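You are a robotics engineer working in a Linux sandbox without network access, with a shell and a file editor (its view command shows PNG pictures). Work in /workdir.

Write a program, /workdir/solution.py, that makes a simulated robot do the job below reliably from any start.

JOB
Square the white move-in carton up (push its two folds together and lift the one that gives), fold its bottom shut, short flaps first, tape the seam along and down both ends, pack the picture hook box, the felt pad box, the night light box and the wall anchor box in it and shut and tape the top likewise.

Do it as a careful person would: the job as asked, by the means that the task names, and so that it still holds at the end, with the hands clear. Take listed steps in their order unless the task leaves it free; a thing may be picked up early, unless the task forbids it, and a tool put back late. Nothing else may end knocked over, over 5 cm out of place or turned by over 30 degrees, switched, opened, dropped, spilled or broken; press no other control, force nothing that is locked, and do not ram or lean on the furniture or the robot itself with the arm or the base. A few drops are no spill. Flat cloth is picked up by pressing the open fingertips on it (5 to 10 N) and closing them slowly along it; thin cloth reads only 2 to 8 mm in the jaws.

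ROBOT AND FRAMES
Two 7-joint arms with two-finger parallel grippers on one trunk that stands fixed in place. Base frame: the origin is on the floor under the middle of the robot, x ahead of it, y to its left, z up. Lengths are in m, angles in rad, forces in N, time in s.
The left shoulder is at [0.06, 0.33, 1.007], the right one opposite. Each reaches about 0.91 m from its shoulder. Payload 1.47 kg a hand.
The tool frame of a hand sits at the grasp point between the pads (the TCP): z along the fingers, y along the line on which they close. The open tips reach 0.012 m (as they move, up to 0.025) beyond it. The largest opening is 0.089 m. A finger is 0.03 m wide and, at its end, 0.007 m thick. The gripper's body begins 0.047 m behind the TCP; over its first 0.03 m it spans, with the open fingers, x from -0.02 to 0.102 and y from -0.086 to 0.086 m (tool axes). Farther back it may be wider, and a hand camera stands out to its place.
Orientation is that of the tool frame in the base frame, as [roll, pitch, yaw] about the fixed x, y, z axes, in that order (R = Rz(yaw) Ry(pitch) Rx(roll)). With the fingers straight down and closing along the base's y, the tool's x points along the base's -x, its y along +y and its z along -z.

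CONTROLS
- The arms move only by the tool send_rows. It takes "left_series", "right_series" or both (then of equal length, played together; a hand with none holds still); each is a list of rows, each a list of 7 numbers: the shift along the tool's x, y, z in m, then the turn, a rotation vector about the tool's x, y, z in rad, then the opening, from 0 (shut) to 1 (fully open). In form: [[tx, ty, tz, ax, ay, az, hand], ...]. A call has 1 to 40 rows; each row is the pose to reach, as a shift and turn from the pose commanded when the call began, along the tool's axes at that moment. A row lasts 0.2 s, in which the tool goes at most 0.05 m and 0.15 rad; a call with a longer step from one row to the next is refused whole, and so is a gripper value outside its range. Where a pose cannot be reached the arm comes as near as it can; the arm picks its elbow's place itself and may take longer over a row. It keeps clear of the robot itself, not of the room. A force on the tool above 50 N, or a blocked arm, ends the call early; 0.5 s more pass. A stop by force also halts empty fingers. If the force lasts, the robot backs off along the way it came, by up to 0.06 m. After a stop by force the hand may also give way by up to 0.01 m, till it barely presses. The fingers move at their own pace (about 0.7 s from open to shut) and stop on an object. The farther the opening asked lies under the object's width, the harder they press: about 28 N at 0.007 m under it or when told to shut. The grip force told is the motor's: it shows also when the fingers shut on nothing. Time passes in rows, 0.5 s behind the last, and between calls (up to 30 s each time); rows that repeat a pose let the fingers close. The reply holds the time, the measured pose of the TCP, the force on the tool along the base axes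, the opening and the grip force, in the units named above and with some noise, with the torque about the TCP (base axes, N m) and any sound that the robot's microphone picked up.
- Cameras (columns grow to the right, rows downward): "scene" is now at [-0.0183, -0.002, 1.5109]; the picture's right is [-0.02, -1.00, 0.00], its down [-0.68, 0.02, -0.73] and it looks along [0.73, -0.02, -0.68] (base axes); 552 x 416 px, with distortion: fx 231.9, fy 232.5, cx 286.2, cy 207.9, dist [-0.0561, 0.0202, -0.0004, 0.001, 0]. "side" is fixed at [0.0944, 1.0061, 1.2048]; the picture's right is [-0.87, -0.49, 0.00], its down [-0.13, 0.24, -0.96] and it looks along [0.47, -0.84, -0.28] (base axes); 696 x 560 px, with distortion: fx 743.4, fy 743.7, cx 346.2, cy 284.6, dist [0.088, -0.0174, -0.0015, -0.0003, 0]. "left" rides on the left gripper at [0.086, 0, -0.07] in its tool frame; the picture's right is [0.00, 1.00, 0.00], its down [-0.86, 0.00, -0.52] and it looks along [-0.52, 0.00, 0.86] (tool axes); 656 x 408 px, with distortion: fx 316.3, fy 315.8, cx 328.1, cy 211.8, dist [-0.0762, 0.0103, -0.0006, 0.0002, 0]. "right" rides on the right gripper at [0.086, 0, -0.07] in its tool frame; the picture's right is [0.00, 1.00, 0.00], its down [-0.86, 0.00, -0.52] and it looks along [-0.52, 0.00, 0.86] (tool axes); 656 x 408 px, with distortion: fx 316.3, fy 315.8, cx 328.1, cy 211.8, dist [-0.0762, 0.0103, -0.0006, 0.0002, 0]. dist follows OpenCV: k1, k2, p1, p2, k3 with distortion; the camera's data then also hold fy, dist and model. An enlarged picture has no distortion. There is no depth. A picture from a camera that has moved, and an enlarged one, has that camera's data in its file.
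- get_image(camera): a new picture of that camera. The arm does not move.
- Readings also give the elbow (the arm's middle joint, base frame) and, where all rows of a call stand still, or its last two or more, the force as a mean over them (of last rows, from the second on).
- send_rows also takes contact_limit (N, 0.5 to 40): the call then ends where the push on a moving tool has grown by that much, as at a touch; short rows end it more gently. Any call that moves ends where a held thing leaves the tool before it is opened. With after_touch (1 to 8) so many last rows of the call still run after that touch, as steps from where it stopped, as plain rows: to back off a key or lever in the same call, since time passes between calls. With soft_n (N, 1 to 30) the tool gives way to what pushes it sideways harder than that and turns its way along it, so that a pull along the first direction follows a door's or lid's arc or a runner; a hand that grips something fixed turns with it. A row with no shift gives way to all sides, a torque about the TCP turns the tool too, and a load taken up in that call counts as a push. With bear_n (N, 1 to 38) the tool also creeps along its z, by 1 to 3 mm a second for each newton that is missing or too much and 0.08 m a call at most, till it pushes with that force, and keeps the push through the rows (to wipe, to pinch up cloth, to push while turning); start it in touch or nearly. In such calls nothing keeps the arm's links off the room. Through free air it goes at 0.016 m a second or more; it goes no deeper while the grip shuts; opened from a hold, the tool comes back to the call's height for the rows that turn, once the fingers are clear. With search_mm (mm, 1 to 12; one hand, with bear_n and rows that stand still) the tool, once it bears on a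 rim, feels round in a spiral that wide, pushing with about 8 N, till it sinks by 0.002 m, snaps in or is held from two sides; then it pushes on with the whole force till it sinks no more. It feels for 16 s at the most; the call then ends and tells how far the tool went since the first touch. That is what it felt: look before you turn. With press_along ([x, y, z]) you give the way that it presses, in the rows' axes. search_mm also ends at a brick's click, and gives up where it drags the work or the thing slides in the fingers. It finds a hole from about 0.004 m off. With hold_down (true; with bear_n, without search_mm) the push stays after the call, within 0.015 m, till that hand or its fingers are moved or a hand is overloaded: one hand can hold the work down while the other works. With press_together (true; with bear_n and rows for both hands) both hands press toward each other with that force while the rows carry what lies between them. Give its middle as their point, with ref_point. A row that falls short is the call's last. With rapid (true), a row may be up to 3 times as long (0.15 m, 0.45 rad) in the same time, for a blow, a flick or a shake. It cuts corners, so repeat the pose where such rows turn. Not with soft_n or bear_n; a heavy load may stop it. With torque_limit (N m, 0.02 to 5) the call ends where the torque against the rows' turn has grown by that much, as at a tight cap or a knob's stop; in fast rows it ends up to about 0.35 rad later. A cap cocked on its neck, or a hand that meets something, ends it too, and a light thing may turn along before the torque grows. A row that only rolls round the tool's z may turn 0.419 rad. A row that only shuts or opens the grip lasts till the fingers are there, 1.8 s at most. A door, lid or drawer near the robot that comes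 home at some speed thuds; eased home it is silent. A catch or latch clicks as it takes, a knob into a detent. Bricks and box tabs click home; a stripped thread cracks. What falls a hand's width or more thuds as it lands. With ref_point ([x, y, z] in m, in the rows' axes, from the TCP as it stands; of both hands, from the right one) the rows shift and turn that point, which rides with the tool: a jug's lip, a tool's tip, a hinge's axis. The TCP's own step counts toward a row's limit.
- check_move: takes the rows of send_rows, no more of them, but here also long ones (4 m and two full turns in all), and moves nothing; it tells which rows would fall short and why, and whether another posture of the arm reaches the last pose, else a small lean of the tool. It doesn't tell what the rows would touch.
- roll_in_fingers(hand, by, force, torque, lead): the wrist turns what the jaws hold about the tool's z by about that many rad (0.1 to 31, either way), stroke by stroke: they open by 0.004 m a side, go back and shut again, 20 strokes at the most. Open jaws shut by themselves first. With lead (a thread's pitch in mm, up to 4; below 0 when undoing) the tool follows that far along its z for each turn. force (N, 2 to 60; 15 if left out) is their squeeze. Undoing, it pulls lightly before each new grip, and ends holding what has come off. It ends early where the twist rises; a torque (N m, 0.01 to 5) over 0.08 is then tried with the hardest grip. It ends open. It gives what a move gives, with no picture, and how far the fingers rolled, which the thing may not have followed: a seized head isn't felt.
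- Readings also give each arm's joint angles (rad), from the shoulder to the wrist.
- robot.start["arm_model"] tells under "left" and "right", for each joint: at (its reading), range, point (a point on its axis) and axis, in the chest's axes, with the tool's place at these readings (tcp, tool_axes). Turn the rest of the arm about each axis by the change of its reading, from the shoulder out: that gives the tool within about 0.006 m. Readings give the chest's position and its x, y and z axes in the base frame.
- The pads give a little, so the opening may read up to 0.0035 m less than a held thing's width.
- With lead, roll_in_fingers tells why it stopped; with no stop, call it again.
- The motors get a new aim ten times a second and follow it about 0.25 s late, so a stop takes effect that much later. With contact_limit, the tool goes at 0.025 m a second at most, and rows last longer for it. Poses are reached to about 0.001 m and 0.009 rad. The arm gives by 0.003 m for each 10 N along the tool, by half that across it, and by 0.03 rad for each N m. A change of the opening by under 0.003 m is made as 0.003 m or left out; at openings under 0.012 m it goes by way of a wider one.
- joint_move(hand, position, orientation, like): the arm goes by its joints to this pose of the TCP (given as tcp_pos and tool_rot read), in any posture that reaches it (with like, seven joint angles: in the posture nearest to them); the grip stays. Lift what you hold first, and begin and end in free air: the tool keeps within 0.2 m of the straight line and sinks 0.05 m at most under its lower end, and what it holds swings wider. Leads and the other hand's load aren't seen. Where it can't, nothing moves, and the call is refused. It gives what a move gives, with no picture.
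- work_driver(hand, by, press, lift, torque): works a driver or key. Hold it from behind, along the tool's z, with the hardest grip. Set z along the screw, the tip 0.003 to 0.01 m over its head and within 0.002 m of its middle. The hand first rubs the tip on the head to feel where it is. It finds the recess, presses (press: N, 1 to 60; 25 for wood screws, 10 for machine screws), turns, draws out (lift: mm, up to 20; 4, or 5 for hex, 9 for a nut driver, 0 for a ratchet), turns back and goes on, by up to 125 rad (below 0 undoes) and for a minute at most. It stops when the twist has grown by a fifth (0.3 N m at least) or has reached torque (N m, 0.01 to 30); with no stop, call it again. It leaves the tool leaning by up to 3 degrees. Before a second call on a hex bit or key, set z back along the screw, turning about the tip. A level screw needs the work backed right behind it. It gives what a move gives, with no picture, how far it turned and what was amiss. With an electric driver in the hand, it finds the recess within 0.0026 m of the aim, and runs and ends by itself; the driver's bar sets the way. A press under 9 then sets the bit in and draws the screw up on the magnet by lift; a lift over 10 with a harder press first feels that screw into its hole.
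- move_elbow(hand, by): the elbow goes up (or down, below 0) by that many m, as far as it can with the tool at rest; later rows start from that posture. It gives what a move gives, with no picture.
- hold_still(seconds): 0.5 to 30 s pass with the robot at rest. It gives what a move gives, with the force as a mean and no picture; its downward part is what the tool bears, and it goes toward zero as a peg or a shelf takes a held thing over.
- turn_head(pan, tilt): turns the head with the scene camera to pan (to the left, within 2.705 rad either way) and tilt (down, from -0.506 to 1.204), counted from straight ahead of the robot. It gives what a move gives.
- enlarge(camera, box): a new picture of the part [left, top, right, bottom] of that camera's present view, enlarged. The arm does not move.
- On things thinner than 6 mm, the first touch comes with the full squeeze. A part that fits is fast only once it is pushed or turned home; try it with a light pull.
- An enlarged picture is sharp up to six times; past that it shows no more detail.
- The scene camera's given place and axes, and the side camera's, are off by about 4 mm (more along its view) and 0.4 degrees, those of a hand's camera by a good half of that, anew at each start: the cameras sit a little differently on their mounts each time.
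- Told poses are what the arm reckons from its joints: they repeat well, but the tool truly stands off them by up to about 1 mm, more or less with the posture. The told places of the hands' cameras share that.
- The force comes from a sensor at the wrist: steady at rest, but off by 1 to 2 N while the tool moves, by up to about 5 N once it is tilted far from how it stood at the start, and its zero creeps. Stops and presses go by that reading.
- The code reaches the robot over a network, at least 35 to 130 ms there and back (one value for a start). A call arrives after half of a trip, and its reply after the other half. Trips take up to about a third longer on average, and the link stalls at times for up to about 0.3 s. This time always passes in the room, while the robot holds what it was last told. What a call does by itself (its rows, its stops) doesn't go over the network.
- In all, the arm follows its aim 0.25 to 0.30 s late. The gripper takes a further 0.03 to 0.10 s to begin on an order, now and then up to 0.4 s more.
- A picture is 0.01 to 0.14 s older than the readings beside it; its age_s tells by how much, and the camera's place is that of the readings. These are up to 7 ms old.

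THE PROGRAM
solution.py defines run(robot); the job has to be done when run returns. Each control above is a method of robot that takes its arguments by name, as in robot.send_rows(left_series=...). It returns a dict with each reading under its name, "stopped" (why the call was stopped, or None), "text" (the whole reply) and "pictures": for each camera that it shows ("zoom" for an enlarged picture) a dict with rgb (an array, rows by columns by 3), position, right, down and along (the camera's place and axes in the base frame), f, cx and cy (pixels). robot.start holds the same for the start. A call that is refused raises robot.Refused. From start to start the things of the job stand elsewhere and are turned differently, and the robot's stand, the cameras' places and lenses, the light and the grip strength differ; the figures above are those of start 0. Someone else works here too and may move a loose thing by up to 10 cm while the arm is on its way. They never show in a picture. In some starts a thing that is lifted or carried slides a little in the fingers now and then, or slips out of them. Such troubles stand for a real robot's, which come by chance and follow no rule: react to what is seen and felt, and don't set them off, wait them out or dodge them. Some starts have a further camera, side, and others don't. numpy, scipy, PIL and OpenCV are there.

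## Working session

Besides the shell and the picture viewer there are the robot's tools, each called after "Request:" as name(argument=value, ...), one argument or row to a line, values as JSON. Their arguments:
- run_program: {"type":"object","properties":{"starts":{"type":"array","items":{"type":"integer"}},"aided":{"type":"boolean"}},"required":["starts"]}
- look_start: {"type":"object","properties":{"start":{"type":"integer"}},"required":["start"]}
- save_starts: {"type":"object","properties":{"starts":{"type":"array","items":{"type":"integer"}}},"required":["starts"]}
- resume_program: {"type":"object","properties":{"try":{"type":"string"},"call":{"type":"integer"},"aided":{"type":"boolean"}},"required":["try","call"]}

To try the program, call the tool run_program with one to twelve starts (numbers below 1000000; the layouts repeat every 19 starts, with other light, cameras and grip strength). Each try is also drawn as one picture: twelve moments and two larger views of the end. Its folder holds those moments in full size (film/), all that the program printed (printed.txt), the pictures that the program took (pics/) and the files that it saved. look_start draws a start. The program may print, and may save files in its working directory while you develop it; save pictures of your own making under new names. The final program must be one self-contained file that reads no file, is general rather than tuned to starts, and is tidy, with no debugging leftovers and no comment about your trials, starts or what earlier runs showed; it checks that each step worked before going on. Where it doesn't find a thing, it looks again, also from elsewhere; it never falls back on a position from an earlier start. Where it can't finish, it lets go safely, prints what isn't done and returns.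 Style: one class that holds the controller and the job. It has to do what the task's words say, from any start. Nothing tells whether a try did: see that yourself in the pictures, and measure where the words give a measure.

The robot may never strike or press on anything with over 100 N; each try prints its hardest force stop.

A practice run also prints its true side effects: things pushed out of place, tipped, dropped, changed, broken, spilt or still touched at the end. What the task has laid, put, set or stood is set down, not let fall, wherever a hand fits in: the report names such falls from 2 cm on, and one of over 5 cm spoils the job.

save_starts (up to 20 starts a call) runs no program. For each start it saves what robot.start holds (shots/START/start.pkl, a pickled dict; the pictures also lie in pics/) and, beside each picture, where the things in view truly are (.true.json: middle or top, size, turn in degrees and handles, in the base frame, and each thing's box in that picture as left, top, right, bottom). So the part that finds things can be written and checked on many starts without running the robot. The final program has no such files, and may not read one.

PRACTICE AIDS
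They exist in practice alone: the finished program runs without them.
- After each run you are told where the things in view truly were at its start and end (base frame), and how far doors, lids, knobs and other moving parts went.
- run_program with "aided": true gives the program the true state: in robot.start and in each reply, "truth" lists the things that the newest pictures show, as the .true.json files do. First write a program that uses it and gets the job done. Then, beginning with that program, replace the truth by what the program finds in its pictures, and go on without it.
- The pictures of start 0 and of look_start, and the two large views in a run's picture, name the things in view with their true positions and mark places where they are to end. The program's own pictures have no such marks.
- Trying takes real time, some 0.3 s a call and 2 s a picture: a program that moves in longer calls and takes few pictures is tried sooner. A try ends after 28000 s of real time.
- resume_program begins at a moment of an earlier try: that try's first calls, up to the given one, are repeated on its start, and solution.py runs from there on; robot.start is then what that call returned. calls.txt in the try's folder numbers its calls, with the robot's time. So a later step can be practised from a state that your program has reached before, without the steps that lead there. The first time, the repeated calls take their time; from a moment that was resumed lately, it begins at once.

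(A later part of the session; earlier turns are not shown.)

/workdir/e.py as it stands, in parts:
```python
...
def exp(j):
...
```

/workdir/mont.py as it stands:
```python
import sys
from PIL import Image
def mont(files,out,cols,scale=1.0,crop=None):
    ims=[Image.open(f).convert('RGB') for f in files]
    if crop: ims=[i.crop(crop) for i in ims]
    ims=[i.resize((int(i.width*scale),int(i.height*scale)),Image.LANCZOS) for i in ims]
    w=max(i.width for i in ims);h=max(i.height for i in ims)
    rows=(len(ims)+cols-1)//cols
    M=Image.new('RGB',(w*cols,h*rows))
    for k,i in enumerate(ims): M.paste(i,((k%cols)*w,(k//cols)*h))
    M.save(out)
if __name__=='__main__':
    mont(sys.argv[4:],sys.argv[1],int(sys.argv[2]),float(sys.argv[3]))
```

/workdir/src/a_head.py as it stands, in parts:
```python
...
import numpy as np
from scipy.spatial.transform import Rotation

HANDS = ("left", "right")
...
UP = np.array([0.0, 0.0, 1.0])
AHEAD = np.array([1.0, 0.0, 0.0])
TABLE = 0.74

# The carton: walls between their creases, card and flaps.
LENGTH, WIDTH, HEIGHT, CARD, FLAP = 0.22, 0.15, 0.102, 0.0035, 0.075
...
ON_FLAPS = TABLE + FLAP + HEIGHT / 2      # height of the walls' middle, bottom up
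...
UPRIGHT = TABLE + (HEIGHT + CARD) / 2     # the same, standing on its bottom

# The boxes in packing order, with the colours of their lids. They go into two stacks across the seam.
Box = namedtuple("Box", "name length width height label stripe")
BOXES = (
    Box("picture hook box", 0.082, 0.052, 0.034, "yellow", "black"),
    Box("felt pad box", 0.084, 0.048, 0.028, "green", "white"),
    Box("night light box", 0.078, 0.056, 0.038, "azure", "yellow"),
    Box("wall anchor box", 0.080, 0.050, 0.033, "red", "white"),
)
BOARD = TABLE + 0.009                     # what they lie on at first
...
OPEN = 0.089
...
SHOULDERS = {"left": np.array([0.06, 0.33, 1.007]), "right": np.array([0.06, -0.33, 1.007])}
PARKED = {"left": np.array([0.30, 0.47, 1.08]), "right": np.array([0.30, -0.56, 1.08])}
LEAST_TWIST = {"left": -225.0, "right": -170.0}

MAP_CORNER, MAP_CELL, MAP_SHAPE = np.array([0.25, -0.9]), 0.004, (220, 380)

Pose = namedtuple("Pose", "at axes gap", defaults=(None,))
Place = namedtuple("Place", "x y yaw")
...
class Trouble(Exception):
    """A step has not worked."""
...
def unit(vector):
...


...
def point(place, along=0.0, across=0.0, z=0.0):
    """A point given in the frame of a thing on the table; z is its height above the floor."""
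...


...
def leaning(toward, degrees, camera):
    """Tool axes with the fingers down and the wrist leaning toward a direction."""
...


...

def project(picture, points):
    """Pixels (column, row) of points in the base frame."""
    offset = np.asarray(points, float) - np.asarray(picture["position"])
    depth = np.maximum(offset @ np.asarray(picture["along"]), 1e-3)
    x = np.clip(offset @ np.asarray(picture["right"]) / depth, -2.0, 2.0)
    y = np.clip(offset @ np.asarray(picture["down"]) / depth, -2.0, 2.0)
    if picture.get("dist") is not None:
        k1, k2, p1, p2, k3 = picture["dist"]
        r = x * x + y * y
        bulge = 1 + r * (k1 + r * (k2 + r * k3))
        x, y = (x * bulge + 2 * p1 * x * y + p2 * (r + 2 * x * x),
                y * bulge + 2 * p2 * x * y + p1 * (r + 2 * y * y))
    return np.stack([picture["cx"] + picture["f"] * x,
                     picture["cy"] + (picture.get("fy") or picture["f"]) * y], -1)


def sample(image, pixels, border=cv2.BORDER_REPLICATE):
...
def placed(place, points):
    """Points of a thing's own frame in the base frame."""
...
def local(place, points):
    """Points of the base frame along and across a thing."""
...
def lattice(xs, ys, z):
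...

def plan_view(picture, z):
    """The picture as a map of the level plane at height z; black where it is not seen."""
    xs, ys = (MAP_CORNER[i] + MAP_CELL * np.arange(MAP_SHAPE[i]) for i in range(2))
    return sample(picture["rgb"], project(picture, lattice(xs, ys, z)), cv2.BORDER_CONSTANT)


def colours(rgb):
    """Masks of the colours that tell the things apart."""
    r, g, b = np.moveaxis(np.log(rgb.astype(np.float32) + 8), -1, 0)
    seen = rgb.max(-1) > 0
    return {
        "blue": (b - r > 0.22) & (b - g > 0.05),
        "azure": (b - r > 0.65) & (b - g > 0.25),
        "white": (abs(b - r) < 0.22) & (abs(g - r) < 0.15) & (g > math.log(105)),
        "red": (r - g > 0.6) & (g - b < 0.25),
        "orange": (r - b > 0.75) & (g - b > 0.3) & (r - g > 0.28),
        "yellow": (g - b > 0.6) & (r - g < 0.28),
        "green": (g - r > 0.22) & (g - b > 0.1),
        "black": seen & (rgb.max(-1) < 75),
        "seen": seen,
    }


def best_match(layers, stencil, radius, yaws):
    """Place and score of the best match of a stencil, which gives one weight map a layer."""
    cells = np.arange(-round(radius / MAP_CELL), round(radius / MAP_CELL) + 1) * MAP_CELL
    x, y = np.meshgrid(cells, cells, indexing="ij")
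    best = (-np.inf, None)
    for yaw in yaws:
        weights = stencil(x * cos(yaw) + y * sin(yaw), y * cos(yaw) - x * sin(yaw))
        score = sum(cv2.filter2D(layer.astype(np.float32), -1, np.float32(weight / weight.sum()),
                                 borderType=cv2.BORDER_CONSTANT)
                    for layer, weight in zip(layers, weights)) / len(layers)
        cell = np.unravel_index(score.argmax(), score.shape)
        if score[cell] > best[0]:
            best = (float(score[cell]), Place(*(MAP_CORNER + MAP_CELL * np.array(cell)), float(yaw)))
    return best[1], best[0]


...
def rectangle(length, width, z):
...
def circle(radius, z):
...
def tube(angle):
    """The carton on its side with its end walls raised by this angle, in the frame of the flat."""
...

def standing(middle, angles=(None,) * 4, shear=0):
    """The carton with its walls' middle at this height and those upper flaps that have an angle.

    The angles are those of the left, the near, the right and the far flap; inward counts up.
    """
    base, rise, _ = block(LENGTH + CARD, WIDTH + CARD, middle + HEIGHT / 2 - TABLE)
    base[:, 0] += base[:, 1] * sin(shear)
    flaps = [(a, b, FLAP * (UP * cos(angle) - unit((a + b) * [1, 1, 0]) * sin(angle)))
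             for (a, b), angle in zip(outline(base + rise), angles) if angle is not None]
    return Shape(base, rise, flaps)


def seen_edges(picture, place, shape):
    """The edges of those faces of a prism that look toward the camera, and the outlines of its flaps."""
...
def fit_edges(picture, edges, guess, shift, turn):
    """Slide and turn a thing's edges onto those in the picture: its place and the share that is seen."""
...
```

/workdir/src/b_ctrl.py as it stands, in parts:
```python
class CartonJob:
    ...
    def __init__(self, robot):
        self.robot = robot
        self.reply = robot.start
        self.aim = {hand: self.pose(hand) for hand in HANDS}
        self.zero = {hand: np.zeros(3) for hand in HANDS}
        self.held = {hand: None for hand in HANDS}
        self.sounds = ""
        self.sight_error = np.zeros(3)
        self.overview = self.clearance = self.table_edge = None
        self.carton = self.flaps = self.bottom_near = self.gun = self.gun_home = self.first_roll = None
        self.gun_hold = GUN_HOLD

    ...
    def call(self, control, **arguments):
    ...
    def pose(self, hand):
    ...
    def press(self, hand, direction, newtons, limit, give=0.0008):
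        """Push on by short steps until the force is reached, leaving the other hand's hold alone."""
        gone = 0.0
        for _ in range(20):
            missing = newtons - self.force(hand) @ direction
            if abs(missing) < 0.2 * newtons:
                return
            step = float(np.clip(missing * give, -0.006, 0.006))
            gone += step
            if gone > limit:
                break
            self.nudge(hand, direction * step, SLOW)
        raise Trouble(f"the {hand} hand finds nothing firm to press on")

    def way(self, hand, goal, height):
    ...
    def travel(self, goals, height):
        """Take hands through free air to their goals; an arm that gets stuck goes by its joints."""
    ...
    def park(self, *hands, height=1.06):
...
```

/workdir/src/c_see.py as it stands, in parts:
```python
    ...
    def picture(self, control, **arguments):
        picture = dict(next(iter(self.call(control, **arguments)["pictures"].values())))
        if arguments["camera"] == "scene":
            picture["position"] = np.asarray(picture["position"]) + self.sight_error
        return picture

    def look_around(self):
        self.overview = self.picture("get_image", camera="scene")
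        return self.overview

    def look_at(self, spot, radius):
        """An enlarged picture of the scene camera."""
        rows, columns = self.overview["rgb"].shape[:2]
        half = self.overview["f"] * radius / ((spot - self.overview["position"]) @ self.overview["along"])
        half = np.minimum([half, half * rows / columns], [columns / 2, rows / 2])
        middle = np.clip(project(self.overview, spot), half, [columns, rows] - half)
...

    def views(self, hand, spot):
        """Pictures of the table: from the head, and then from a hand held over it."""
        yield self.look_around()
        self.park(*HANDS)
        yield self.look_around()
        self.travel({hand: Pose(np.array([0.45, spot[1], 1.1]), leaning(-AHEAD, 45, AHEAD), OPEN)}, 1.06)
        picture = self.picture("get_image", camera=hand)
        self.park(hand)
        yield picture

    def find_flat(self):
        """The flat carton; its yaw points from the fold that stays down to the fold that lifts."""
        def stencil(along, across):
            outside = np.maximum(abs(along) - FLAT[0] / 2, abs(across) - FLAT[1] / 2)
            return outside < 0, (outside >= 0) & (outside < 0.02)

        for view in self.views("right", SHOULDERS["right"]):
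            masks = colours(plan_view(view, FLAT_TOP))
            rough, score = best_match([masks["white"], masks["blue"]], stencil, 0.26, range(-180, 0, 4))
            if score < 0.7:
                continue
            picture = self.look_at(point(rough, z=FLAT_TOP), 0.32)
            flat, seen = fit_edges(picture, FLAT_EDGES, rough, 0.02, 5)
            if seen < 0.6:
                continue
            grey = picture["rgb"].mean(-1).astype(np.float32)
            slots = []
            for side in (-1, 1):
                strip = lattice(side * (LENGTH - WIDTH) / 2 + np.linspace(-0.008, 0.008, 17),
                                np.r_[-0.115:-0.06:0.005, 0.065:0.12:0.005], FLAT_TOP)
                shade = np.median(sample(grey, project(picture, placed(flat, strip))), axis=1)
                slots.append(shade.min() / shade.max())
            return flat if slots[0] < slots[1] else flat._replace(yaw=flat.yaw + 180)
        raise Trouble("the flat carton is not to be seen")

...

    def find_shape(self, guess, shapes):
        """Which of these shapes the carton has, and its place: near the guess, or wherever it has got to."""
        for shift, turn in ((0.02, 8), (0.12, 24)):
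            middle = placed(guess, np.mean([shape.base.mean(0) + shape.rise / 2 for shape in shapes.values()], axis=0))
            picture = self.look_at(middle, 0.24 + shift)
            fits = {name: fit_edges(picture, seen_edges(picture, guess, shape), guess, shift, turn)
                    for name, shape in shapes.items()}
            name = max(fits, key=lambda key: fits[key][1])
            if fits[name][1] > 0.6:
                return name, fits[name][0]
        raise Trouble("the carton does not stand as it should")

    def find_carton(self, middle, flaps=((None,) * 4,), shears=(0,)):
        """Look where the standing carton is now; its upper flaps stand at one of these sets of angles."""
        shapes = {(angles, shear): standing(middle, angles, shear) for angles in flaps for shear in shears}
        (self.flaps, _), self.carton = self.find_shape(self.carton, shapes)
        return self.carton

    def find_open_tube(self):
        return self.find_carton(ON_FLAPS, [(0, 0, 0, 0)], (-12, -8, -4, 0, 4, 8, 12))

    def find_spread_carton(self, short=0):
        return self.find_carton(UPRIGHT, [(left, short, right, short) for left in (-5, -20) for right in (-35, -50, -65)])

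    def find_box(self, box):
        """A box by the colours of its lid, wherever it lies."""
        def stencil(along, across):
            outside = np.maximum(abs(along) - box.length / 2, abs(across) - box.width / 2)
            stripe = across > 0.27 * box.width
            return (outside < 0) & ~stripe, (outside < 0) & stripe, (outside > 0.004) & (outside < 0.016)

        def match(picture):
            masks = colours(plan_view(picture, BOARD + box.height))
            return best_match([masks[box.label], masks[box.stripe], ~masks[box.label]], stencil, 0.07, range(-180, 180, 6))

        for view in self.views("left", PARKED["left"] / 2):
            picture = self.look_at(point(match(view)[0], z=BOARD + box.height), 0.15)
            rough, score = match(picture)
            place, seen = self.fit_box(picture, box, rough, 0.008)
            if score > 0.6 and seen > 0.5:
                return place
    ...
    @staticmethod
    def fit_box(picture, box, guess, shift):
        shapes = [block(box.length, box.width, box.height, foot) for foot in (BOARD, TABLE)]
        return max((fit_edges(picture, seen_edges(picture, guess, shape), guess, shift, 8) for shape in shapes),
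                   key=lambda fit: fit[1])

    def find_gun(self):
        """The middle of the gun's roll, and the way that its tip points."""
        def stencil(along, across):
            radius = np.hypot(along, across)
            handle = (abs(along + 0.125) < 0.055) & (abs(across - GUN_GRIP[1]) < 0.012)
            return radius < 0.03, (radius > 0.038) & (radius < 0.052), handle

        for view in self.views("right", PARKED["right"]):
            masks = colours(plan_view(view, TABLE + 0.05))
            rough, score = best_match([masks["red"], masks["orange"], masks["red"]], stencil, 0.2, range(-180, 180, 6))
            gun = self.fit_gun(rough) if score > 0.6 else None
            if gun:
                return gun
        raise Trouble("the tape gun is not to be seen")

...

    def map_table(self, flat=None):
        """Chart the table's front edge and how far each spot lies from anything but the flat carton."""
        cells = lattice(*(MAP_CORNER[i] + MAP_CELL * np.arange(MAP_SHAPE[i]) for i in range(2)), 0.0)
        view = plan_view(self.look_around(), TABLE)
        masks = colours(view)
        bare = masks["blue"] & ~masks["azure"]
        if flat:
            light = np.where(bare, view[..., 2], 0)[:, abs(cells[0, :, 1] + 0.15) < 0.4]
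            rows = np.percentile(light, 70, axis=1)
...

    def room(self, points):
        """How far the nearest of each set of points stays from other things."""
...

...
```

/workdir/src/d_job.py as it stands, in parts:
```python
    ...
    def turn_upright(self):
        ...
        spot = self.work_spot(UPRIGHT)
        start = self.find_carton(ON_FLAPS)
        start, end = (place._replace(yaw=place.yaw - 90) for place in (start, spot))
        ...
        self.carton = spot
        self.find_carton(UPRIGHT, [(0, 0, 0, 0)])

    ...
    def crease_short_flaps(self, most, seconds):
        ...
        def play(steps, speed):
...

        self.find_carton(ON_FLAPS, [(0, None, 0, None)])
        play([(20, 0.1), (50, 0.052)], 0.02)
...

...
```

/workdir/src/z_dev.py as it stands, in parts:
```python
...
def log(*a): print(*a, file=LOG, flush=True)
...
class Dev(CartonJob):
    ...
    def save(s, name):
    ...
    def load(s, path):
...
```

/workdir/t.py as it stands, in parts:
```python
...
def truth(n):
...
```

```bash
cd /workdir; d=runs/064_start5; python3 mont.py v/a.png 3 0.8 $d/fit_023.png $d/fit_020.png $d/fit_021.png $d/pics/290_scene.png $d/pics/291_scene.png $d/pics/292_zoom.png
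```

```text
(no output)
```

View /workdir/v/a.png

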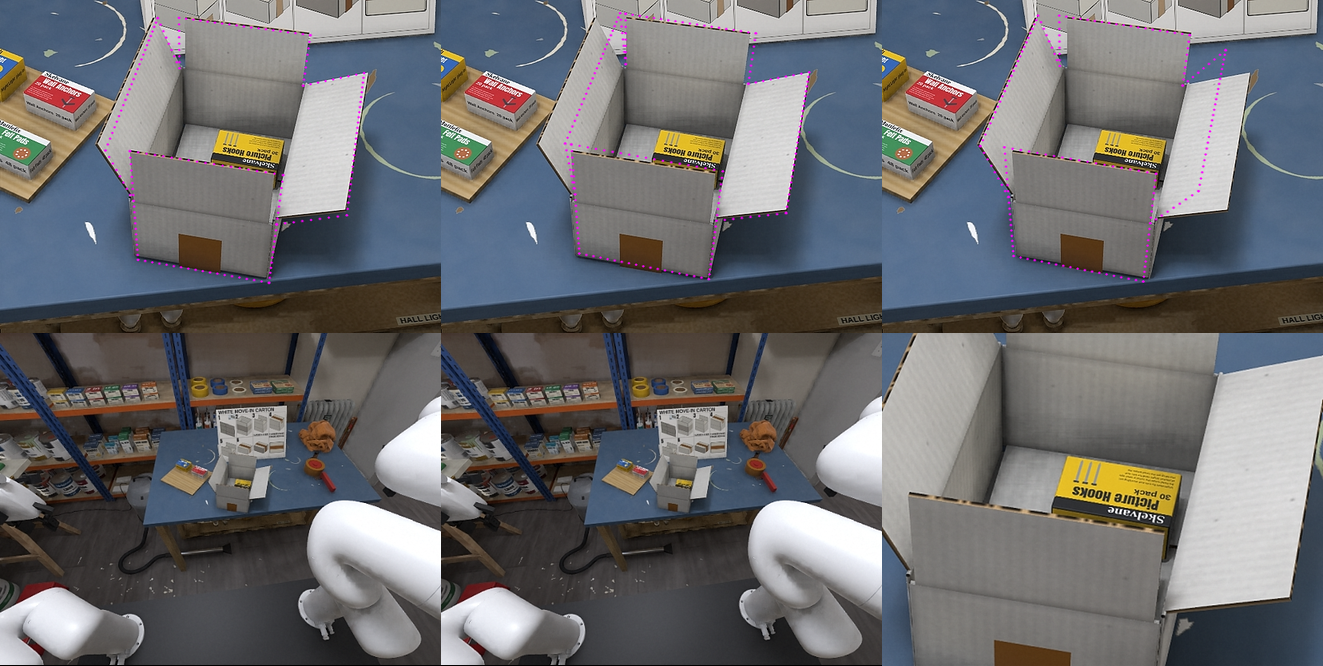

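```bash
cd /workdir; cat > /tmp/c1.py <<'E'
import os; os.chdir('/workdir')
src=open('t.py').read().split("if __name__")[0]; exec(src)
np.set_printoptions(precision=2,suppress=True,linewidth=200)
s=pickle.load(open('shots/0/start.pkl','rb'))
print([np.round(j['range'],2).tolist() for j in s['arm_model']['left']['joints']] if 'joints' in s['arm_model']['left'] else s['arm_model']['left'])
tiles=[]
for n in range(19):
    s=pickle.load(open('shots/%d/start.pkl'%n,'rb')); T=truth(n); p=s['pictures']['scene']
    b=T['night light box']; box=BOXES[2]; pl=Place(*b['centre'][:2],b['yaw'])
    g=placed(pl,lattice(np.linspace(-.034,.034,20),np.linspace(-.022,.022,14),BOARD+box.height))
    v=np.log(sample(p['rgb'],project(p,g)).reshape(-1,3)+8.)
    t=plan_view(p,TABLE); t=np.log(t[colours(t)['blue']]+8.)
    print(n,'lid b-r',np.percentile(v[:,2]-v[:,0],[30,50,75,90]),'b',np.exp(np.percentile(v[:,2],[50])),'table b-r',np.percentile(t[:,2]-t[:,0],[10,50,90,99]),'b',np.exp(np.percentile(t[:,2],[50,95])))
    tiles.append(sample(p['rgb'],project(p,placed(pl,lattice(np.linspace(-.07,.07,140),np.linspace(-.06,.06,120),BOARD+box.height))),cv2.BORDER_CONSTANT))
tiles.append(tiles[0]*0)
Image.fromarray(np.vstack([np.hstack(tiles[:10]),np.hstack(tiles[10:])])).save('v/a.png')
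E
python3 /tmp/c1.py
```

```text
{'at': [0.69412, -0.25883, -0.24801, 2.06647, -0.0651, 1.32628, -2.67227], 'range': [[-3.05433, 3.05433], [-2.02458, 2.05949], [-3.05433, 3.05433], [-0.05236, 3.15905], [-3.05433, 3.05433], [-1.65806, 3.10669], [-3.05433, 3.05433]], 'point': [[0.06, 0.33, 0.0], [0.06, 0.33, 0.0], [0.0024, 0.378, 0.2832], [0.0484, 0.3564, 0.2963], [0.3637, 0.202, 0.2886], [0.3637, 0.202, 0.2886], [0.4315, 0.1676, 0.1916]], 'axis': [[0.0, 0.0, -1.0], [0.6397, 0.7686, 0.0], [0.1967, -0.1637, -0.9667], [0.4377, 0.8969, -0.0628], [-0.8653, 0.4392, 0.2416], [0.4527, 0.8917, 0.0003], [-0.0005, -0.0001, 1.0]], 'slides': [False, False, False, False, False, False, False], 'tcp': [0.4316, 0.1676, 0.0418], 'tool_axes': [[-1.0, 0.0005, -0.0005], [0.0005, 1.0, 0.0001], [0.0005, 0.0001, -1.0]]}
0 lid b-r [-0.08  0.    0.22  0.42] b [61.] table b-r [0.3  0.37 0.41 0.43] b [112. 133.]
1 lid b-r [-0.08  0.27  0.64  0.8 ] b [164.5] table b-r [0.32 0.38 0.42 0.46] b [120. 149.]
2 lid b-r [0.02 0.35 0.71 0.85] b [163.] table b-r [0.28 0.33 0.37 0.44] b [111. 134.]
3 lid b-r [0.08 0.31 0.62 0.76] b [107.5] table b-r [0.34 0.43 0.48 0.59] b [ 98. 114.]
4 lid b-r [-0.22  0.22  0.65  0.86] b [170.] table b-r [0.39 0.48 0.52 0.58] b [129. 158.]
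5 lid b-r [0.11 0.29 0.64 0.88] b [154.5] table b-r [0.35 0.42 0.46 0.6 ] b [120. 144.]
6 lid b-r [0.24 0.5  0.77 0.89] b [160.] table b-r [0.31 0.36 0.41 0.45] b [100. 123.]
7 lid b-r [0.11 0.36 0.6  0.73] b [151.] table b-r [0.25 0.31 0.35 0.37] b [102. 127.]
8 lid b-r [0.13 0.34 0.69 0.84] b [146.5] table b-r [0.32 0.4  0.45 0.48] b [118. 140.]
9 lid b-r [-0.11  0.22  0.59  0.82] b [147.] table b-r [0.31 0.39 0.44 0.5 ] b [106. 128.]
10 lid b-r [0.18 0.42 0.71 0.88] b [156.5] table b-r [0.33 0.41 0.45 0.56] b [107. 129.]
11 lid b-r [-0.25  0.15  0.65  0.87] b [110.] table b-r [0.3  0.38 0.43 0.58] b [ 92. 109.]
12 lid b-r [-0.07  0.21  0.58  0.82] b [120.5] table b-r [0.33 0.4  0.44 0.49] b [ 97. 118.]
13 lid b-r [0.28 0.53 0.72 0.88] b [160.] table b-r [0.33 0.42 0.47 0.54] b [108. 134.]
14 lid b-r [0.06 0.38 0.71 0.83] b [151.] table b-r [0.32 0.4  0.45 0.5 ] b [109. 132.]
15 lid b-r [0.18 0.38 0.69 0.88] b [163.] table b-r [0.33 0.41 0.46 0.75] b [119. 139.]
16 lid b-r [-0.61  0.08  0.65  0.83] b [134.] table b-r [0.34 0.41 0.46 0.49] b [128. 153.]
17 lid b-r [-0.39  0.05  0.47  0.77] b [110.] table b-r [0.34 0.43 0.48 0.51] b [113. 134.]
18 lid b-r [0.12 0.4  0.67 0.82] b [170.] table b-r [0.28 0.36 0.4  0.44] b [116. 138.]
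```

View /workdir/v/a.png

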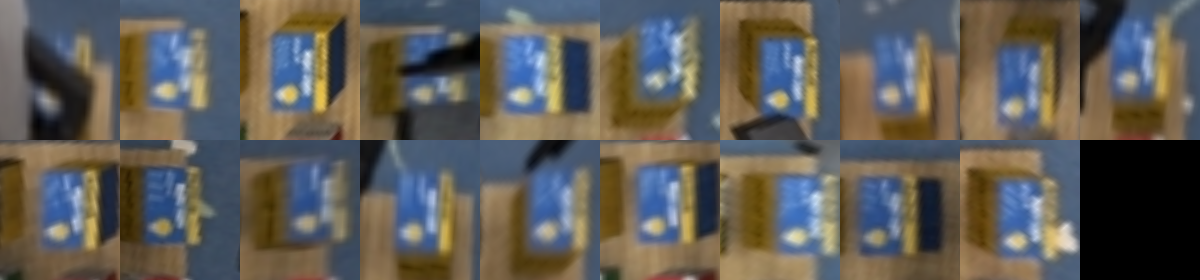

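```bash
cd /workdir; head -30 runs/059_start5/log.txt | cut -c1-260; grep -E "fit|===" runs/059_start5/log.txt | tail -22 | cut -c1-150; grep -oE "C=[^ ]+" runs/059_start5/log.txt | tail -3; python3 - <<'E'
import json,glob
for f in glob.glob('/workdir/shots/5/pics/*scene*.true.json'):
    d=json.load(open(f)); d=d if isinstance(d,list) else d.get('things',d)
    for t in d:
        if 'now' not in t: print({k:v for k,v in t.items() if k not in('box',)})
E
```

```text
=== 0_survey call 0 t=0 carton None L-0.6,0.1,-0.1,1.8,0.0,1.2,2.4 R1.6,-0.8,-0.9,2.0,-0.6,1.7,-2.3
1 L0.341,0.520,1.059 F0.3,-0.5,0.1 R0.333,-0.479,1.081 F0.0,-0.4,0.0 | pad=0.724,0.117,0.763/-127/0 ligh=0.874,0.149,0.768/-127/0 hook=0.794,0.209,0.766/-127/0 anch=0.804,0.056,0.765/-127/0
2 L0.300,0.470,1.080 F0.3,-0.2,0.0 R0.299,-0.560,1.080 F-0.1,-0.4,-0.2 | 
3 | 
5 enlarge | C=0.635,-0.150,0.742/-87/0
  fit 1 (0.6500,-0.2280,-88.0) -> (0.6500,-0.2275,-86.4) seen 0.81 0.2s
6 R0.600,-0.228,0.980 F0.1,0.0,-0.8 | lw=2
  fit 2 (0.6500,-0.2275,-86.4) -> (0.6391,-0.2240,-86.3) seen 0.77 0.2s
8 R0.300,-0.559,1.080 F0.0,0.0,0.1 | 
  fit 3 (0.6500,-0.2275,-86.4) -> (0.6500,-0.2275,-86.4) seen 0.80 0.2s
  fit 4 (0.7660,-0.6200,-6.0) -> (0.7604,-0.6178,0.9) seen 1.00 0.2s
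=== 1_make_room call 12 t=18 carton (0.6391,-0.2240,-86.3) L-0.2,-0.7,-0.2,2.3,-0.1,1.5,-0.4 R0.3,-0.8,-0.7,2.2,-0.5,1.6,-0.2
  spot (0.6391,-0.2240,-86.3) -> (0.6400,-0.2300,-86.0) room 0.027 foot 0.078 reach [0.11  0.118 0.141 0.146 0.106 0.21 ]
13 R0.638,-0.223,0.860 F-0.1,0.1,-0.7 | 
  fit 5 (0.6391,-0.2240,-86.3) -> (0.6391,-0.2234,-86.5) seen 0.88 0.2s
15 R0.639,-0.223,0.775 F-0.2,0.0,-0.4 | 
16 R0.638,-0.223,0.766 F0.0,-0.1,-0.3 TOUCH | 
17 R0.638,-0.223,0.766 F0.2,0.2,-4.1 | 
18 R0.638,-0.223,0.766 F3.2,0.2,-7.0 | 
19 R0.638,-0.227,0.766 F0.6,-2.9,-5.8 | C=0.636,-0.152,0.742/-87/0
20 R0.637,-0.230,0.780 F-0.1,-0.2,0.3 | C=0.635,-0.153,0.742/-87/0
21 R0.630,-0.412,0.930 F-0.2,-1.7,1.4 | gun=0.719,-0.625,0.769/0/0
  fit 6 (0.6400,-0.2300,-86.0) -> (0.6388,-0.2275,-86.4) seen 0.81 0.2s
=== 2_square_up call 22 t=35 carton (0.6388,-0.2275,-86.4) L-0.2,-0.7,-0.2,2.3,-0.1,1.5,-0.4 R0.1,0.5,-0.5,1.5,0.6,1.4,-0.5
23 L0.605,-0.017,0.936 F0.8,-0.5,-0.1 R0.628,-0.411,0.949 F0.3,-0.5,0.6 | 
  fit 7 (0.6388,-0.2275,-86.4) -> (0.6394,-0.2275,-86.4) seen 0.80 0.2s
25 L0.606,-0.016,0.773 F0.2,-0.8,0.1 R0.629,-0.410,0.787 F0.1,-0.8,0.8 | 
26 L0.606,-0.015,0.764 F0.6,0.0,-0.3 TOUCH | 
27 L0.605,-0.017,0.768 F0.8,0.1,0.2 | 
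28 R0.629,-0.410,0.772 F0.2,0.0,-0.7 TOUCH | 
  fit 25 (0.6320,-0.1170,-93.6) -> (0.6320,-0.1165,-93.3) seen 0.88 0.2s
  fit 26 (0.6320,-0.1170,-93.6) -> (0.6320,-0.1170,-93.6) seen 0.92 0.2s
  fit 27 (0.6320,-0.1170,-93.6) -> (0.6320,-0.1215,-93.1) seen 0.79 0.2s
  fit 28 (0.6320,-0.1170,-93.6) -> (0.6315,-0.1280,-94.0) seen 0.82 0.2s
  fit 29 (0.6300,-0.1200,-22.0) -> (0.6545,-0.1250,-18.3) seen 0.59 0.2s
  fit 30 (0.6300,-0.1200,-22.0) -> (0.6235,-0.1140,-21.8) seen 0.59 0.2s
  fit 31 (0.6300,-0.1200,-22.0) -> (0.6290,-0.1160,-21.8) seen 0.63 0.2s
  fit 32 (0.6300,-0.1200,-22.0) -> (0.6550,-0.1245,-22.0) seen 0.75 0.2s
  fit 33 (0.6300,-0.1200,-22.0) -> (0.6445,-0.1225,-22.0) seen 0.82 0.2s
  fit 34 (0.6300,-0.1200,-22.0) -> (0.6405,-0.1210,-21.8) seen 0.92 0.2s
  fit 35 (0.6300,-0.1200,-22.0) -> (0.6385,-0.1200,-21.8) seen 0.93 0.2s
=== 5_fold_short_flaps call 61 t=126 carton (0.6385,-0.1200,-21.8) L-0.6,-0.7,0.1,2.3,0.0,1.5,-0.6 R0.4,0.7,-0.3,0.9,0.2,1.3,0.5
=== 6_crease_short_flaps call 76 t=172 carton (0.6385,-0.1200,-21.8) L0.3,0.1,0.4,1.8,-0.1,0.9,-2.7 R0.4,0.7,-0.3,0.9,0.2,1.3,0.5
  fit 36 (0.6385,-0.1200,-21.8) -> (0.6245,-0.1150,-22.7) seen 0.74 0.2s
=== 7_fold_long_flaps call 81 t=194 carton (0.6245,-0.1150,-22.7) L0.3,0.3,0.5,1.7,-0.1,0.9,-2.7 R0.6,0.5,-0.4,1.3,0.1,1.1,0.6
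  fit 37 (0.6245,-0.1150,-22.7) -> (0.6220,-0.1150,-23.4) seen 0.82 0.1s
=== 8_take_gun call 107 t=243 carton (0.6220,-0.1150,-23.4) L0.8,0.4,-0.1,1.8,-0.2,0.5,0.5 R0.5,-0.1,-0.5,1.9,0.4,1.1,1.8
  fit 38 (0.7604,-0.6178,0.9) -> (0.7533,-0.6125,0.8) seen 1.00 0.2s
=== 9_find_carton call 112 t=253 carton (0.6220,-0.1150,-23.4) L0.8,0.4,-0.1,1.8,-0.2,0.5,0.5 R-0.2,0.8,-0.4,1.5,0.8,0.6,-1.0
  fit 39 (0.6220,-0.1150,-23.4) -> (0.6275,-0.1140,-23.9) seen 0.82 0.2s
=== 10_lay_tape call 113 t=253 carton (0.6275,-0.1140,-23.9) L0.8,0.4,-0.1,1.8,-0.2,0.5,0.5 R-0.2,0.8,-0.4,1.5,0.8,0.6,-1.0
=== fail call 150 t=317 carton (0.6275,-0.1140,-23.9) L0.2,0.8,0.2,1.0,0.5,1.3,-0.1 R0.2,-0.5,0.5,2.7,2.6,0.6,-0.1
C=0.599,-0.187,0.866/-24/90
C=0.601,-0.187,0.866/-23/90
C=0.604,-0.187,0.866/-23/90
{'name': 'picture hook box', 'centre': [0.794, 0.209, 0.766], 'size': [0.082, 0.052, 0.034], 'yaw': -127.0, 'tilt': 0, 'foot_top_z': [0.749, 0.783]}
{'name': 'white move-in carton inside', 'top': [0.591, -0.152, 0.818], 'size': [0.208, 0.138], 'yaw': -87.0}
{'name': 'felt pad box', 'centre': [0.724, 0.117, 0.763], 'size': [0.084, 0.048, 0.028], 'yaw': -127.0, 'tilt': 0, 'foot_top_z': [0.749, 0.777]}
{'name': 'night light box', 'centre': [0.874, 0.149, 0.768], 'size': [0.078, 0.056, 0.038], 'yaw': -127.0, 'tilt': 0, 'foot_top_z': [0.749, 0.787]}
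{'name': 'wall anchor box', 'centre': [0.804, 0.056, 0.765], 'size': [0.08, 0.05, 0.033], 'yaw': -127.0, 'tilt': 0, 'foot_top_z': [0.749, 0.782]}
```

```bash
cd /workdir; cat > /tmp/c2.py <<'E'
import os; os.chdir('/workdir')
src=open('t.py').read().split("if __name__")[0]; exec(src)
tiles=[]; names=set()
for n in range(19):
    s=pickle.load(open('shots/%d/start.pkl'%n,'rb')); T=truth(n); p=s['pictures']['scene']; names|=set(k for k in T if 'move-in' not in k)
    xs=np.linspace(1.1,0.3,200); ys=np.linspace(0.5,-0.8,325)
    im=np.ascontiguousarray(sample(p['rgb'],project(p,lattice(xs,ys,TABLE)),cv2.BORDER_CONSTANT))
    for k,t in T.items():
        if 'centre' in t and 'move-in' not in k:
            pl=Place(*t['centre'][:2],t.get('yaw',0)); c=placed(pl,[a for a,b in rectangle(*t['size'][:2],0)])
            cv2.polylines(im,[np.int32(np.c_[(0.5-c[:,1])/0.004,(1.1-c[:,0])/0.004])],True,(255,0,255),1)
    cv2.putText(im,str(n),(3,15),0,0.55,(0,255,0),2); 
    cv2.circle(im,(int((0.5+0.16)/0.004),int((1.1-0.56)/0.004)),3,(0,255,0),-1)
    tiles.append(im)
    if n in (0,5): print({k:(t['centre'],t['size'],t.get('yaw'),t.get('tilt')) for k,t in T.items() if 'centre' in t and 'box' not in k and 'move-in' not in k})
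print(names)
tiles.append(tiles[0]*0)
Image.fromarray(np.vstack([np.hstack(tiles[i:i+5]) for i in range(0,20,5)])).save('v/a.png')
E
python3 /tmp/c2.py
```

```text
{'spares board': ([0.755, 0.223, 0.744], [0.23, 0.2, 0.009], -172.0, 0)}
{}
{'spares board', 'felt pad box', 'wall anchor box', 'picture hook box', 'red tape gun', 'night light box'}
```

View /workdir/v/a.png

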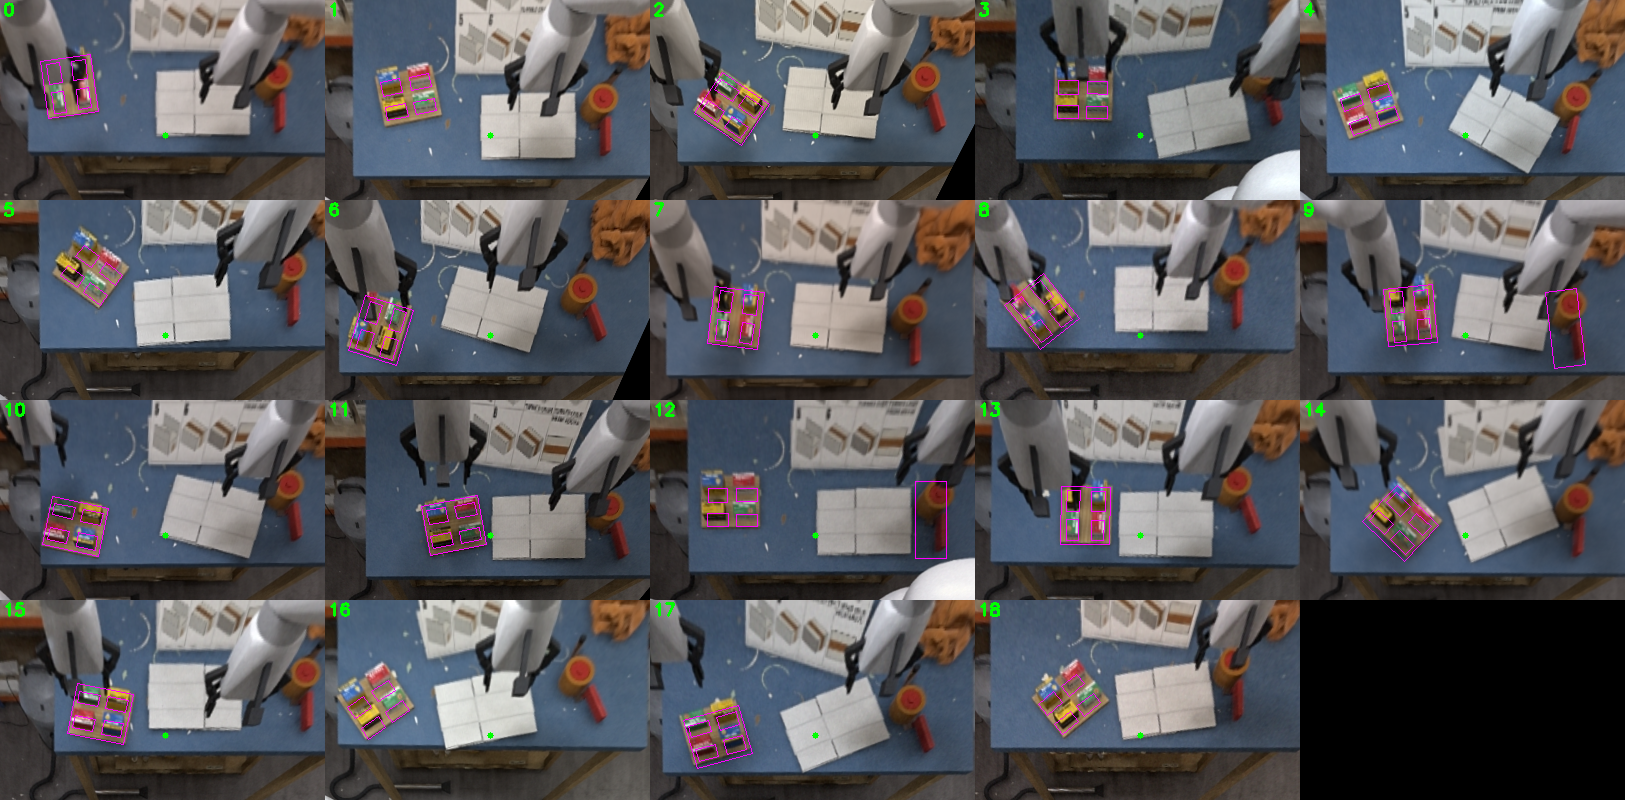

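```bash
cd /workdir; cat > /tmp/c3.py <<'E'
import os,time; os.chdir('/workdir')
src=open('t.py').read().split("if __name__")[0]; exec(src)
def load(f):
    p=json.load(open(f[:-4]+'.json')); p['rgb']=np.array(Image.open(f).convert('RGB')); return p
def over(p,edges,pl):
    im=p['rgb'].copy()
    for a,b in edges:
        for k in np.linspace(0,1,max(2,int(np.linalg.norm(b-a)/0.008))):
            u=project(p,placed(pl,a+(b-a)*k)); cv2.circle(im,(int(u[0]*16),int(u[1]*16)),14,(255,0,255),-1,cv2.LINE_AA,4)
    return im
if __name__=='__main__':
  ims=[]
  for n in (231,247,248,269,289):
    p=load('runs/064_start5/pics/%d_zoom.png'%n); p['position']=np.array(p['position'])+[-.0109,.0035,0]
    for sh in (-2,0,2):
      g=Place(.63,-.128,-20); e=seen_edges(p,g,standing(UPRIGHT,(None,0,None,0),sh)); r=fit_edges(p,e,g,0.02,8); print(n,sh,np.round(r[0],4),'%.2f'%r[1])
      if n==269: ims.append(over(p,e,r[0]))
    t=time.time(); r=fit_edges(p,e,g._replace(x=.57,y=-.2),0.12,24); print('wide',np.round(r[0],4),'%.2f'%r[1],time.time()-t)
  Image.fromarray(np.hstack(ims)).save('v/a.png')
E
python3 /tmp/c3.py; cat runs/064_start5/pics/231_zoom.json
```

```text
231 -2 [  0.627   -0.127  -22.6188] 0.79
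231 0 [  0.63    -0.122  -19.7619] 0.79
231 2 [  0.63    -0.1195 -18.5715] 0.75
wide [  0.6295  -0.1193 -18.3723] 0.74 0.3873147964477539
247 -2 [  0.6275  -0.1275 -20.9523] 0.82
247 0 [  0.628   -0.1285 -20.    ] 0.83
247 2 [  0.627   -0.1275 -19.2858] 0.89
wide [  0.6267  -0.1275 -19.1861] 0.88 0.3792881965637207
248 -2 [  0.6275  -0.1275 -20.9523] 0.81
248 0 [  0.628   -0.1285 -20.    ] 0.86
248 2 [  0.627   -0.1275 -19.2858] 0.88
wide [  0.6267  -0.1282 -19.5117] 0.91 0.363797664642334
269 -2 [  0.627   -0.128  -21.1904] 0.83
269 0 [  0.627   -0.1275 -20.7144] 0.83
269 2 [  0.627   -0.1275 -19.0477] 0.91
wide [  0.6267  -0.1275 -19.1861] 0.89 0.3812448978424072
289 -2 [  0.627   -0.128  -21.1904] 0.83
289 0 [  0.627   -0.1285 -20.2381] 0.87
289 2 [  0.6275  -0.128  -19.2858] 0.87
wide [  0.6274  -0.1282 -19.1861] 0.88 0.38444089889526367
{"position": [-0.0246, -0.0093, 1.5014], "right": [-0.12, -0.9928, 0.0], "down": [-0.7585, 0.0917, -0.6451], "along": [0.6405, -0.0774, -0.7641], "f": 1029.2, "cx": 233.0, "cy": 271.5, "age_s": 0.021}
```

View /workdir/v/a.png

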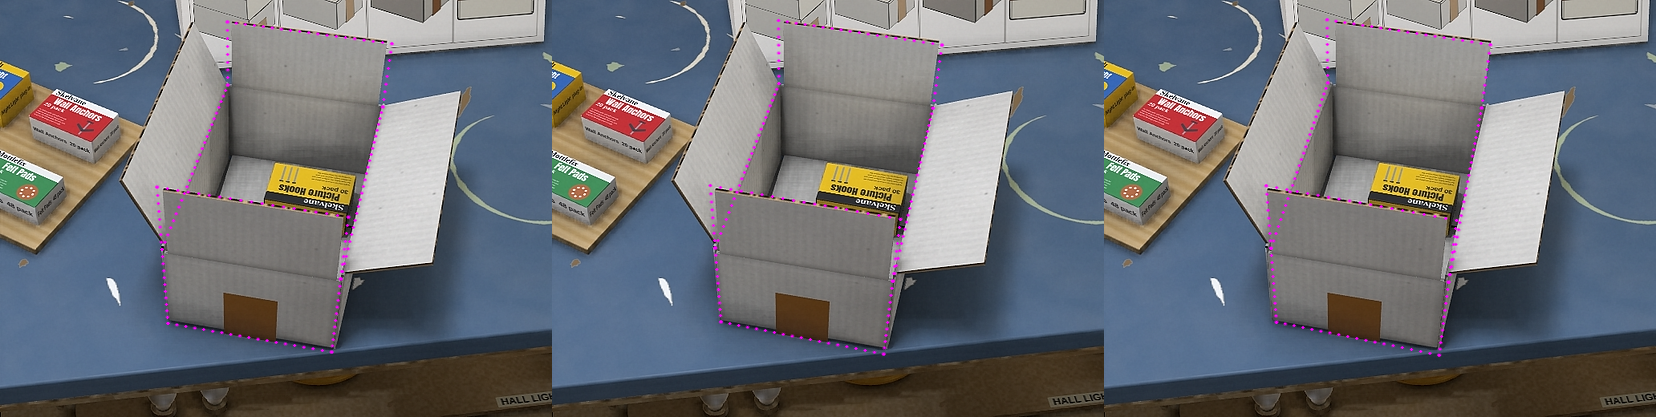

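```bash
cd /workdir; cp -r src src_064; python3 - <<'E'
import re
def sub(path, old, new, count=1):
    s=open(path).read()
    assert s.count(old)>=1, (path, old[:60])
    open(path,'w').write(s.replace(old,new,count))
def cut(path, start, end, new):
    s=open(path).read(); i=s.index(start); k=s.index(end,i) if end else len(s)
    open(path,'w').write(s[:i]+new+s[k:])
A,B,C,D=('src/%s.py'%n for n in ('a_head','b_ctrl','c_see','d_job'))
sub(A,'from scipy.spatial.transform','from scipy.optimize import least_squares\nfrom scipy.spatial.transform')
sub(A,'''LEAST_TWIST = {"left": -225.0, "right": -170.0}
''','''LEAST_TWIST = {"left": -225.0, "right": -170.0}
HAND_CORNERS = np.array([(x, y * side, z) for side in (-1, 1) for x, y, z in (
    (0.0, 0.09, -0.055), (0.108, 0.02, -0.068), (-0.058, 0.02, -0.122), (-0.038, 0.051, -0.15))])
SIGHT_DOUBT = np.array([0.006] * 3 + [0.007] * 3)    # of the scene camera's place and axes
''')
sub(A,'''def project(picture, points):''','''def spare_room(carton, pose):
    """How far a hand stays from the upright carton and its spread flaps."""
    corners = pose.at + HAND_CORNERS @ pose.axes.T
    along, across = local(carton, corners)
    side = WIDTH / 2 + np.interp(corners[:, 2], [UPRIGHT + HEIGHT / 2, UPRIGHT + HEIGHT / 2 + FLAP], [0.003, 0.035])
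    return np.max([abs(along) - LENGTH / 2, abs(across) - side, corners[:, 2] - TABLE - HEIGHT - FLAP], axis=0).min()


def corrected(picture, error):
    """The picture with its camera shifted and turned."""
    turn = Rotation.from_rotvec(error[3:])
    return dict(picture, position=picture["position"] + error[:3],
                **{key: turn.apply(picture[key]) for key in ("right", "down", "along")})


def project(picture, points):''')
sub(A,'"azure": (b - r > 0.65) & (b - g > 0.25),','"azure": (b - r > 0.6) & (b - g > 0.22) & (b > math.log(90)),')
cut(A,'        score = sum(cv2.filter2D','        cell = np.unravel','''        shares = [cv2.filter2D(layer.astype(np.float32), -1, np.float32(weight / weight.sum()),
                               borderType=cv2.BORDER_CONSTANT) for layer, weight in zip(layers, weights)]
        score = np.prod(np.maximum(shares, 0.0), axis=0) ** (1 / len(layers))
''')
sub(A,'''    flaps = [(a, b, FLAP * (UP''','''    flaps = [(a + 0.005 * unit(b - a), b - 0.005 * unit(b - a), FLAP * (UP''')
sub(B,'self.sight_error = np.zeros(3)','self.sight_error, self.sightings = np.zeros(6), []')
cut(C,'        picture = dict(next(','    def look_around','''        picture = dict(next(iter(self.call(control, **arguments)["pictures"].values())))
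        return corrected(picture, self.sight_error) if arguments["camera"] == "scene" else picture

    def correct_sight(self, seen, true):
        """Correct the scene camera by a point that it has seen and a hand camera has measured from nearby."""
        def misfit(error):
            camera = corrected(self.overview, error - self.sight_error)
            return np.hstack([(project(camera, spot) - pixel) / 0.35 for pixel, spot in self.sightings] + [error / SIGHT_DOUBT])

        self.sightings.append((project(self.overview, seen), true))
        error = least_squares(misfit, self.sight_error).x
        self.overview, self.sight_error = corrected(self.overview, error - self.sight_error), error

''')
cut(C,'    def find_shape','    def fit_box','''    def find_shape(self, guess, shapes):
        """Which of these shapes the carton has, and its place: near the guess, or wherever it has got to."""
        fits = []
        middle = placed(guess, np.mean([shape.base.mean(0) + shape.rise / 2 for shape in shapes.values()], axis=0))
        for shift, turn, handicap in ((0.02, 8, 0.0), (0.12, 24, 0.08)):
            picture = self.look_at(middle, 0.24 + shift)
            for name, shape in shapes.items():
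                place, seen = fit_edges(picture, seen_edges(picture, guess, shape), guess, shift, turn)
                fits.append((seen - handicap, name, place))
            seen, name, place = max(fits, key=lambda fit: fit[0])
            if seen > 0.8:
                break
        if seen < 0.58:
            raise Trouble("the carton does not stand as it should")
        return name, place

    def find_tube(self):
        """Look at the carton on its side; returns how far its end walls are raised."""
        angle, self.carton = self.find_shape(self.carton, {angle: tube(angle) for angle in (2, 15, 30, 45, 60, 74, 86)})
        return angle

    def find_carton(self, middle, *flaps, shears=(0,)):
        """Look where the standing carton is now; its upper flaps stand at one of these sets of angles."""
        shapes = {(angles, shear): standing(middle, angles, shear) for angles in flaps for shear in shears}
        (self.flaps, _), self.carton = self.find_shape(self.carton, shapes)
        return self.carton

    def find_open_tube(self):
        return self.find_carton(ON_FLAPS, ALL_UP, shears=range(-12, 13, 4))

    def find_box(self, box):
        """A box by the colours of its lid, wherever it lies outside the carton."""
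        def stencil(along, across):
            outside = np.maximum(abs(along) - box.length / 2, abs(across) - box.width / 2)
            stripe = across > 0.27 * box.width
            return (outside < 0) & ~stripe, (outside < 0) & stripe, (outside > 0.004) & (outside < 0.016)

        def match(picture):
            masks = colours(plan_view(picture, BOARD + box.height))
            along, across = local(self.carton, MAP)
            label = masks[box.label] & ((abs(along) > LENGTH / 2) | (abs(across) > WIDTH / 2))
            return best_match([label, masks[box.stripe], ~label], stencil, 0.07, range(-180, 180, 6))

        for view in self.views("left", LEFT_HALF):
            rough, score = match(view)
            if score > 0.35:
                picture = self.look_at(point(rough, z=BOARD + box.height), 0.15)
                rough, score = match(picture)
                place, seen = self.fit_box(picture, box, rough, 0.008)
                if score > 0.5 and seen > 0.6:
                    return place
        raise Trouble(f"the {box.name} is not to be seen")

    @staticmethod
''')
cut(C,'    def views','    def find_flat','''    def views(self, hand, spot):
        """Pictures of the table: from the head, first round this spot, and then from a hand held over it."""
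        yield self.look_at(spot, 0.4)
        self.park(*HANDS)
        yield self.look_around()
        for half in (LEFT_HALF, RIGHT_HALF):
            yield self.look_at(half, 0.45)
        self.travel({hand: Pose(np.array([0.45, spot[1], 1.1]), leaning(-AHEAD, 45, AHEAD), OPEN)}, 1.06)
        picture = self.picture("get_image", camera=hand)
        self.park(hand)
        yield picture

''')
sub(C,'self.views("right", SHOULDERS["right"])','self.views("right", (LEFT_HALF + 2 * RIGHT_HALF) / 3)')
sub(C,'self.views("right", PARKED["right"])','self.views("right", RIGHT_HALF)')
sub(C,'''        cells = lattice(*(MAP_CORNER[i] + MAP_CELL * np.arange(MAP_SHAPE[i]) for i in range(2)), 0.0)
''','')
s=open(C).read(); i=s.index('    def map_table'); k=s.index('    def room'); s=s[:i]+s[i:k].replace('cells','MAP')+s[k:]; open(C,'w').write(s)
cut(A,'def plan_view','def colours','''MAP = lattice(*(MAP_CORNER[i] + MAP_CELL * np.arange(MAP_SHAPE[i]) for i in range(2)), 0.0)


def plan_view(picture, z):
    """The picture as a map of the level plane at height z; black where it is not seen."""
    return sample(picture["rgb"], project(picture, MAP + z * UP), cv2.BORDER_CONSTANT)


''')
sub(A,'''TABLE = 0.74
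''','''TABLE = 0.74
LEFT_HALF, RIGHT_HALF = np.array([0.68, 0.14, TABLE]), np.array([0.68, -0.48, TABLE])
''')
sub(A,'''
# The boxes in packing order''','''
# How its upper flaps may stand: the left, the near, the right and the far one, in degrees inward.
ALL_UP, SHUT = (0, 0, 0, 0), (None,) * 4
LONG_UP, SHORT_UP, AJAR = (0, None, 0, None), (None, 0, None, 0), (45, None, 45, None)

# The boxes in packing order''')
cut(A,'def standing','    base, rise, _ =','''def standing(middle, angles, shear=0):
    """The carton with its walls' middle at this height and those upper flaps that have an angle."""
''')
sub(B,'''        """Push on by short steps until the force is reached, leaving the other hand's hold alone."""''','''        """Push on by short steps, which leave the other hand's hold alone; returns whether the force is reached."""''')
sub(B,'''                return
            step = float''','''                return True
            step = float''')
sub(B,'''        raise Trouble(f"the {hand} hand finds nothing firm to press on")
''','''        return False

    def hold_down(self, hand, newtons, give=0.0008):
        if not self.press(hand, -UP, newtons, 0.022, give):
            raise Trouble(f"the {hand} hand finds nothing firm to press on")
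''')
s=open(D).read()
s=re.sub(r'self\.press\(("\w+"), -UP, ([\d.]+), [\d.]+',r'self.hold_down(\1, \2',s)
s=s.replace('self.find_carton(ON_FLAPS)','self.find_carton(ON_FLAPS, SHUT)').replace('[(0, 0, 0, 0)]','ALL_UP').replace('[(0, None, 0, None)]','LONG_UP')
open(D,'w').write(s)
E
grep -n "self.press\|hold_down" src/d_job.py
```

```text
85:            self.hold_down("right", 7.0, give=0.0004)
346:        self.hold_down("right", 12.0)
378:        self.hold_down("left", 18.0)
384:        self.hold_down("left", 12.0)
386:        self.hold_down("left", 16.0)
575:            self.press("right", direction, 4.0, 0.035, give)
592:        self.hold_down("left", 16.0)
610:        self.hold_down("left", 16.0)
```

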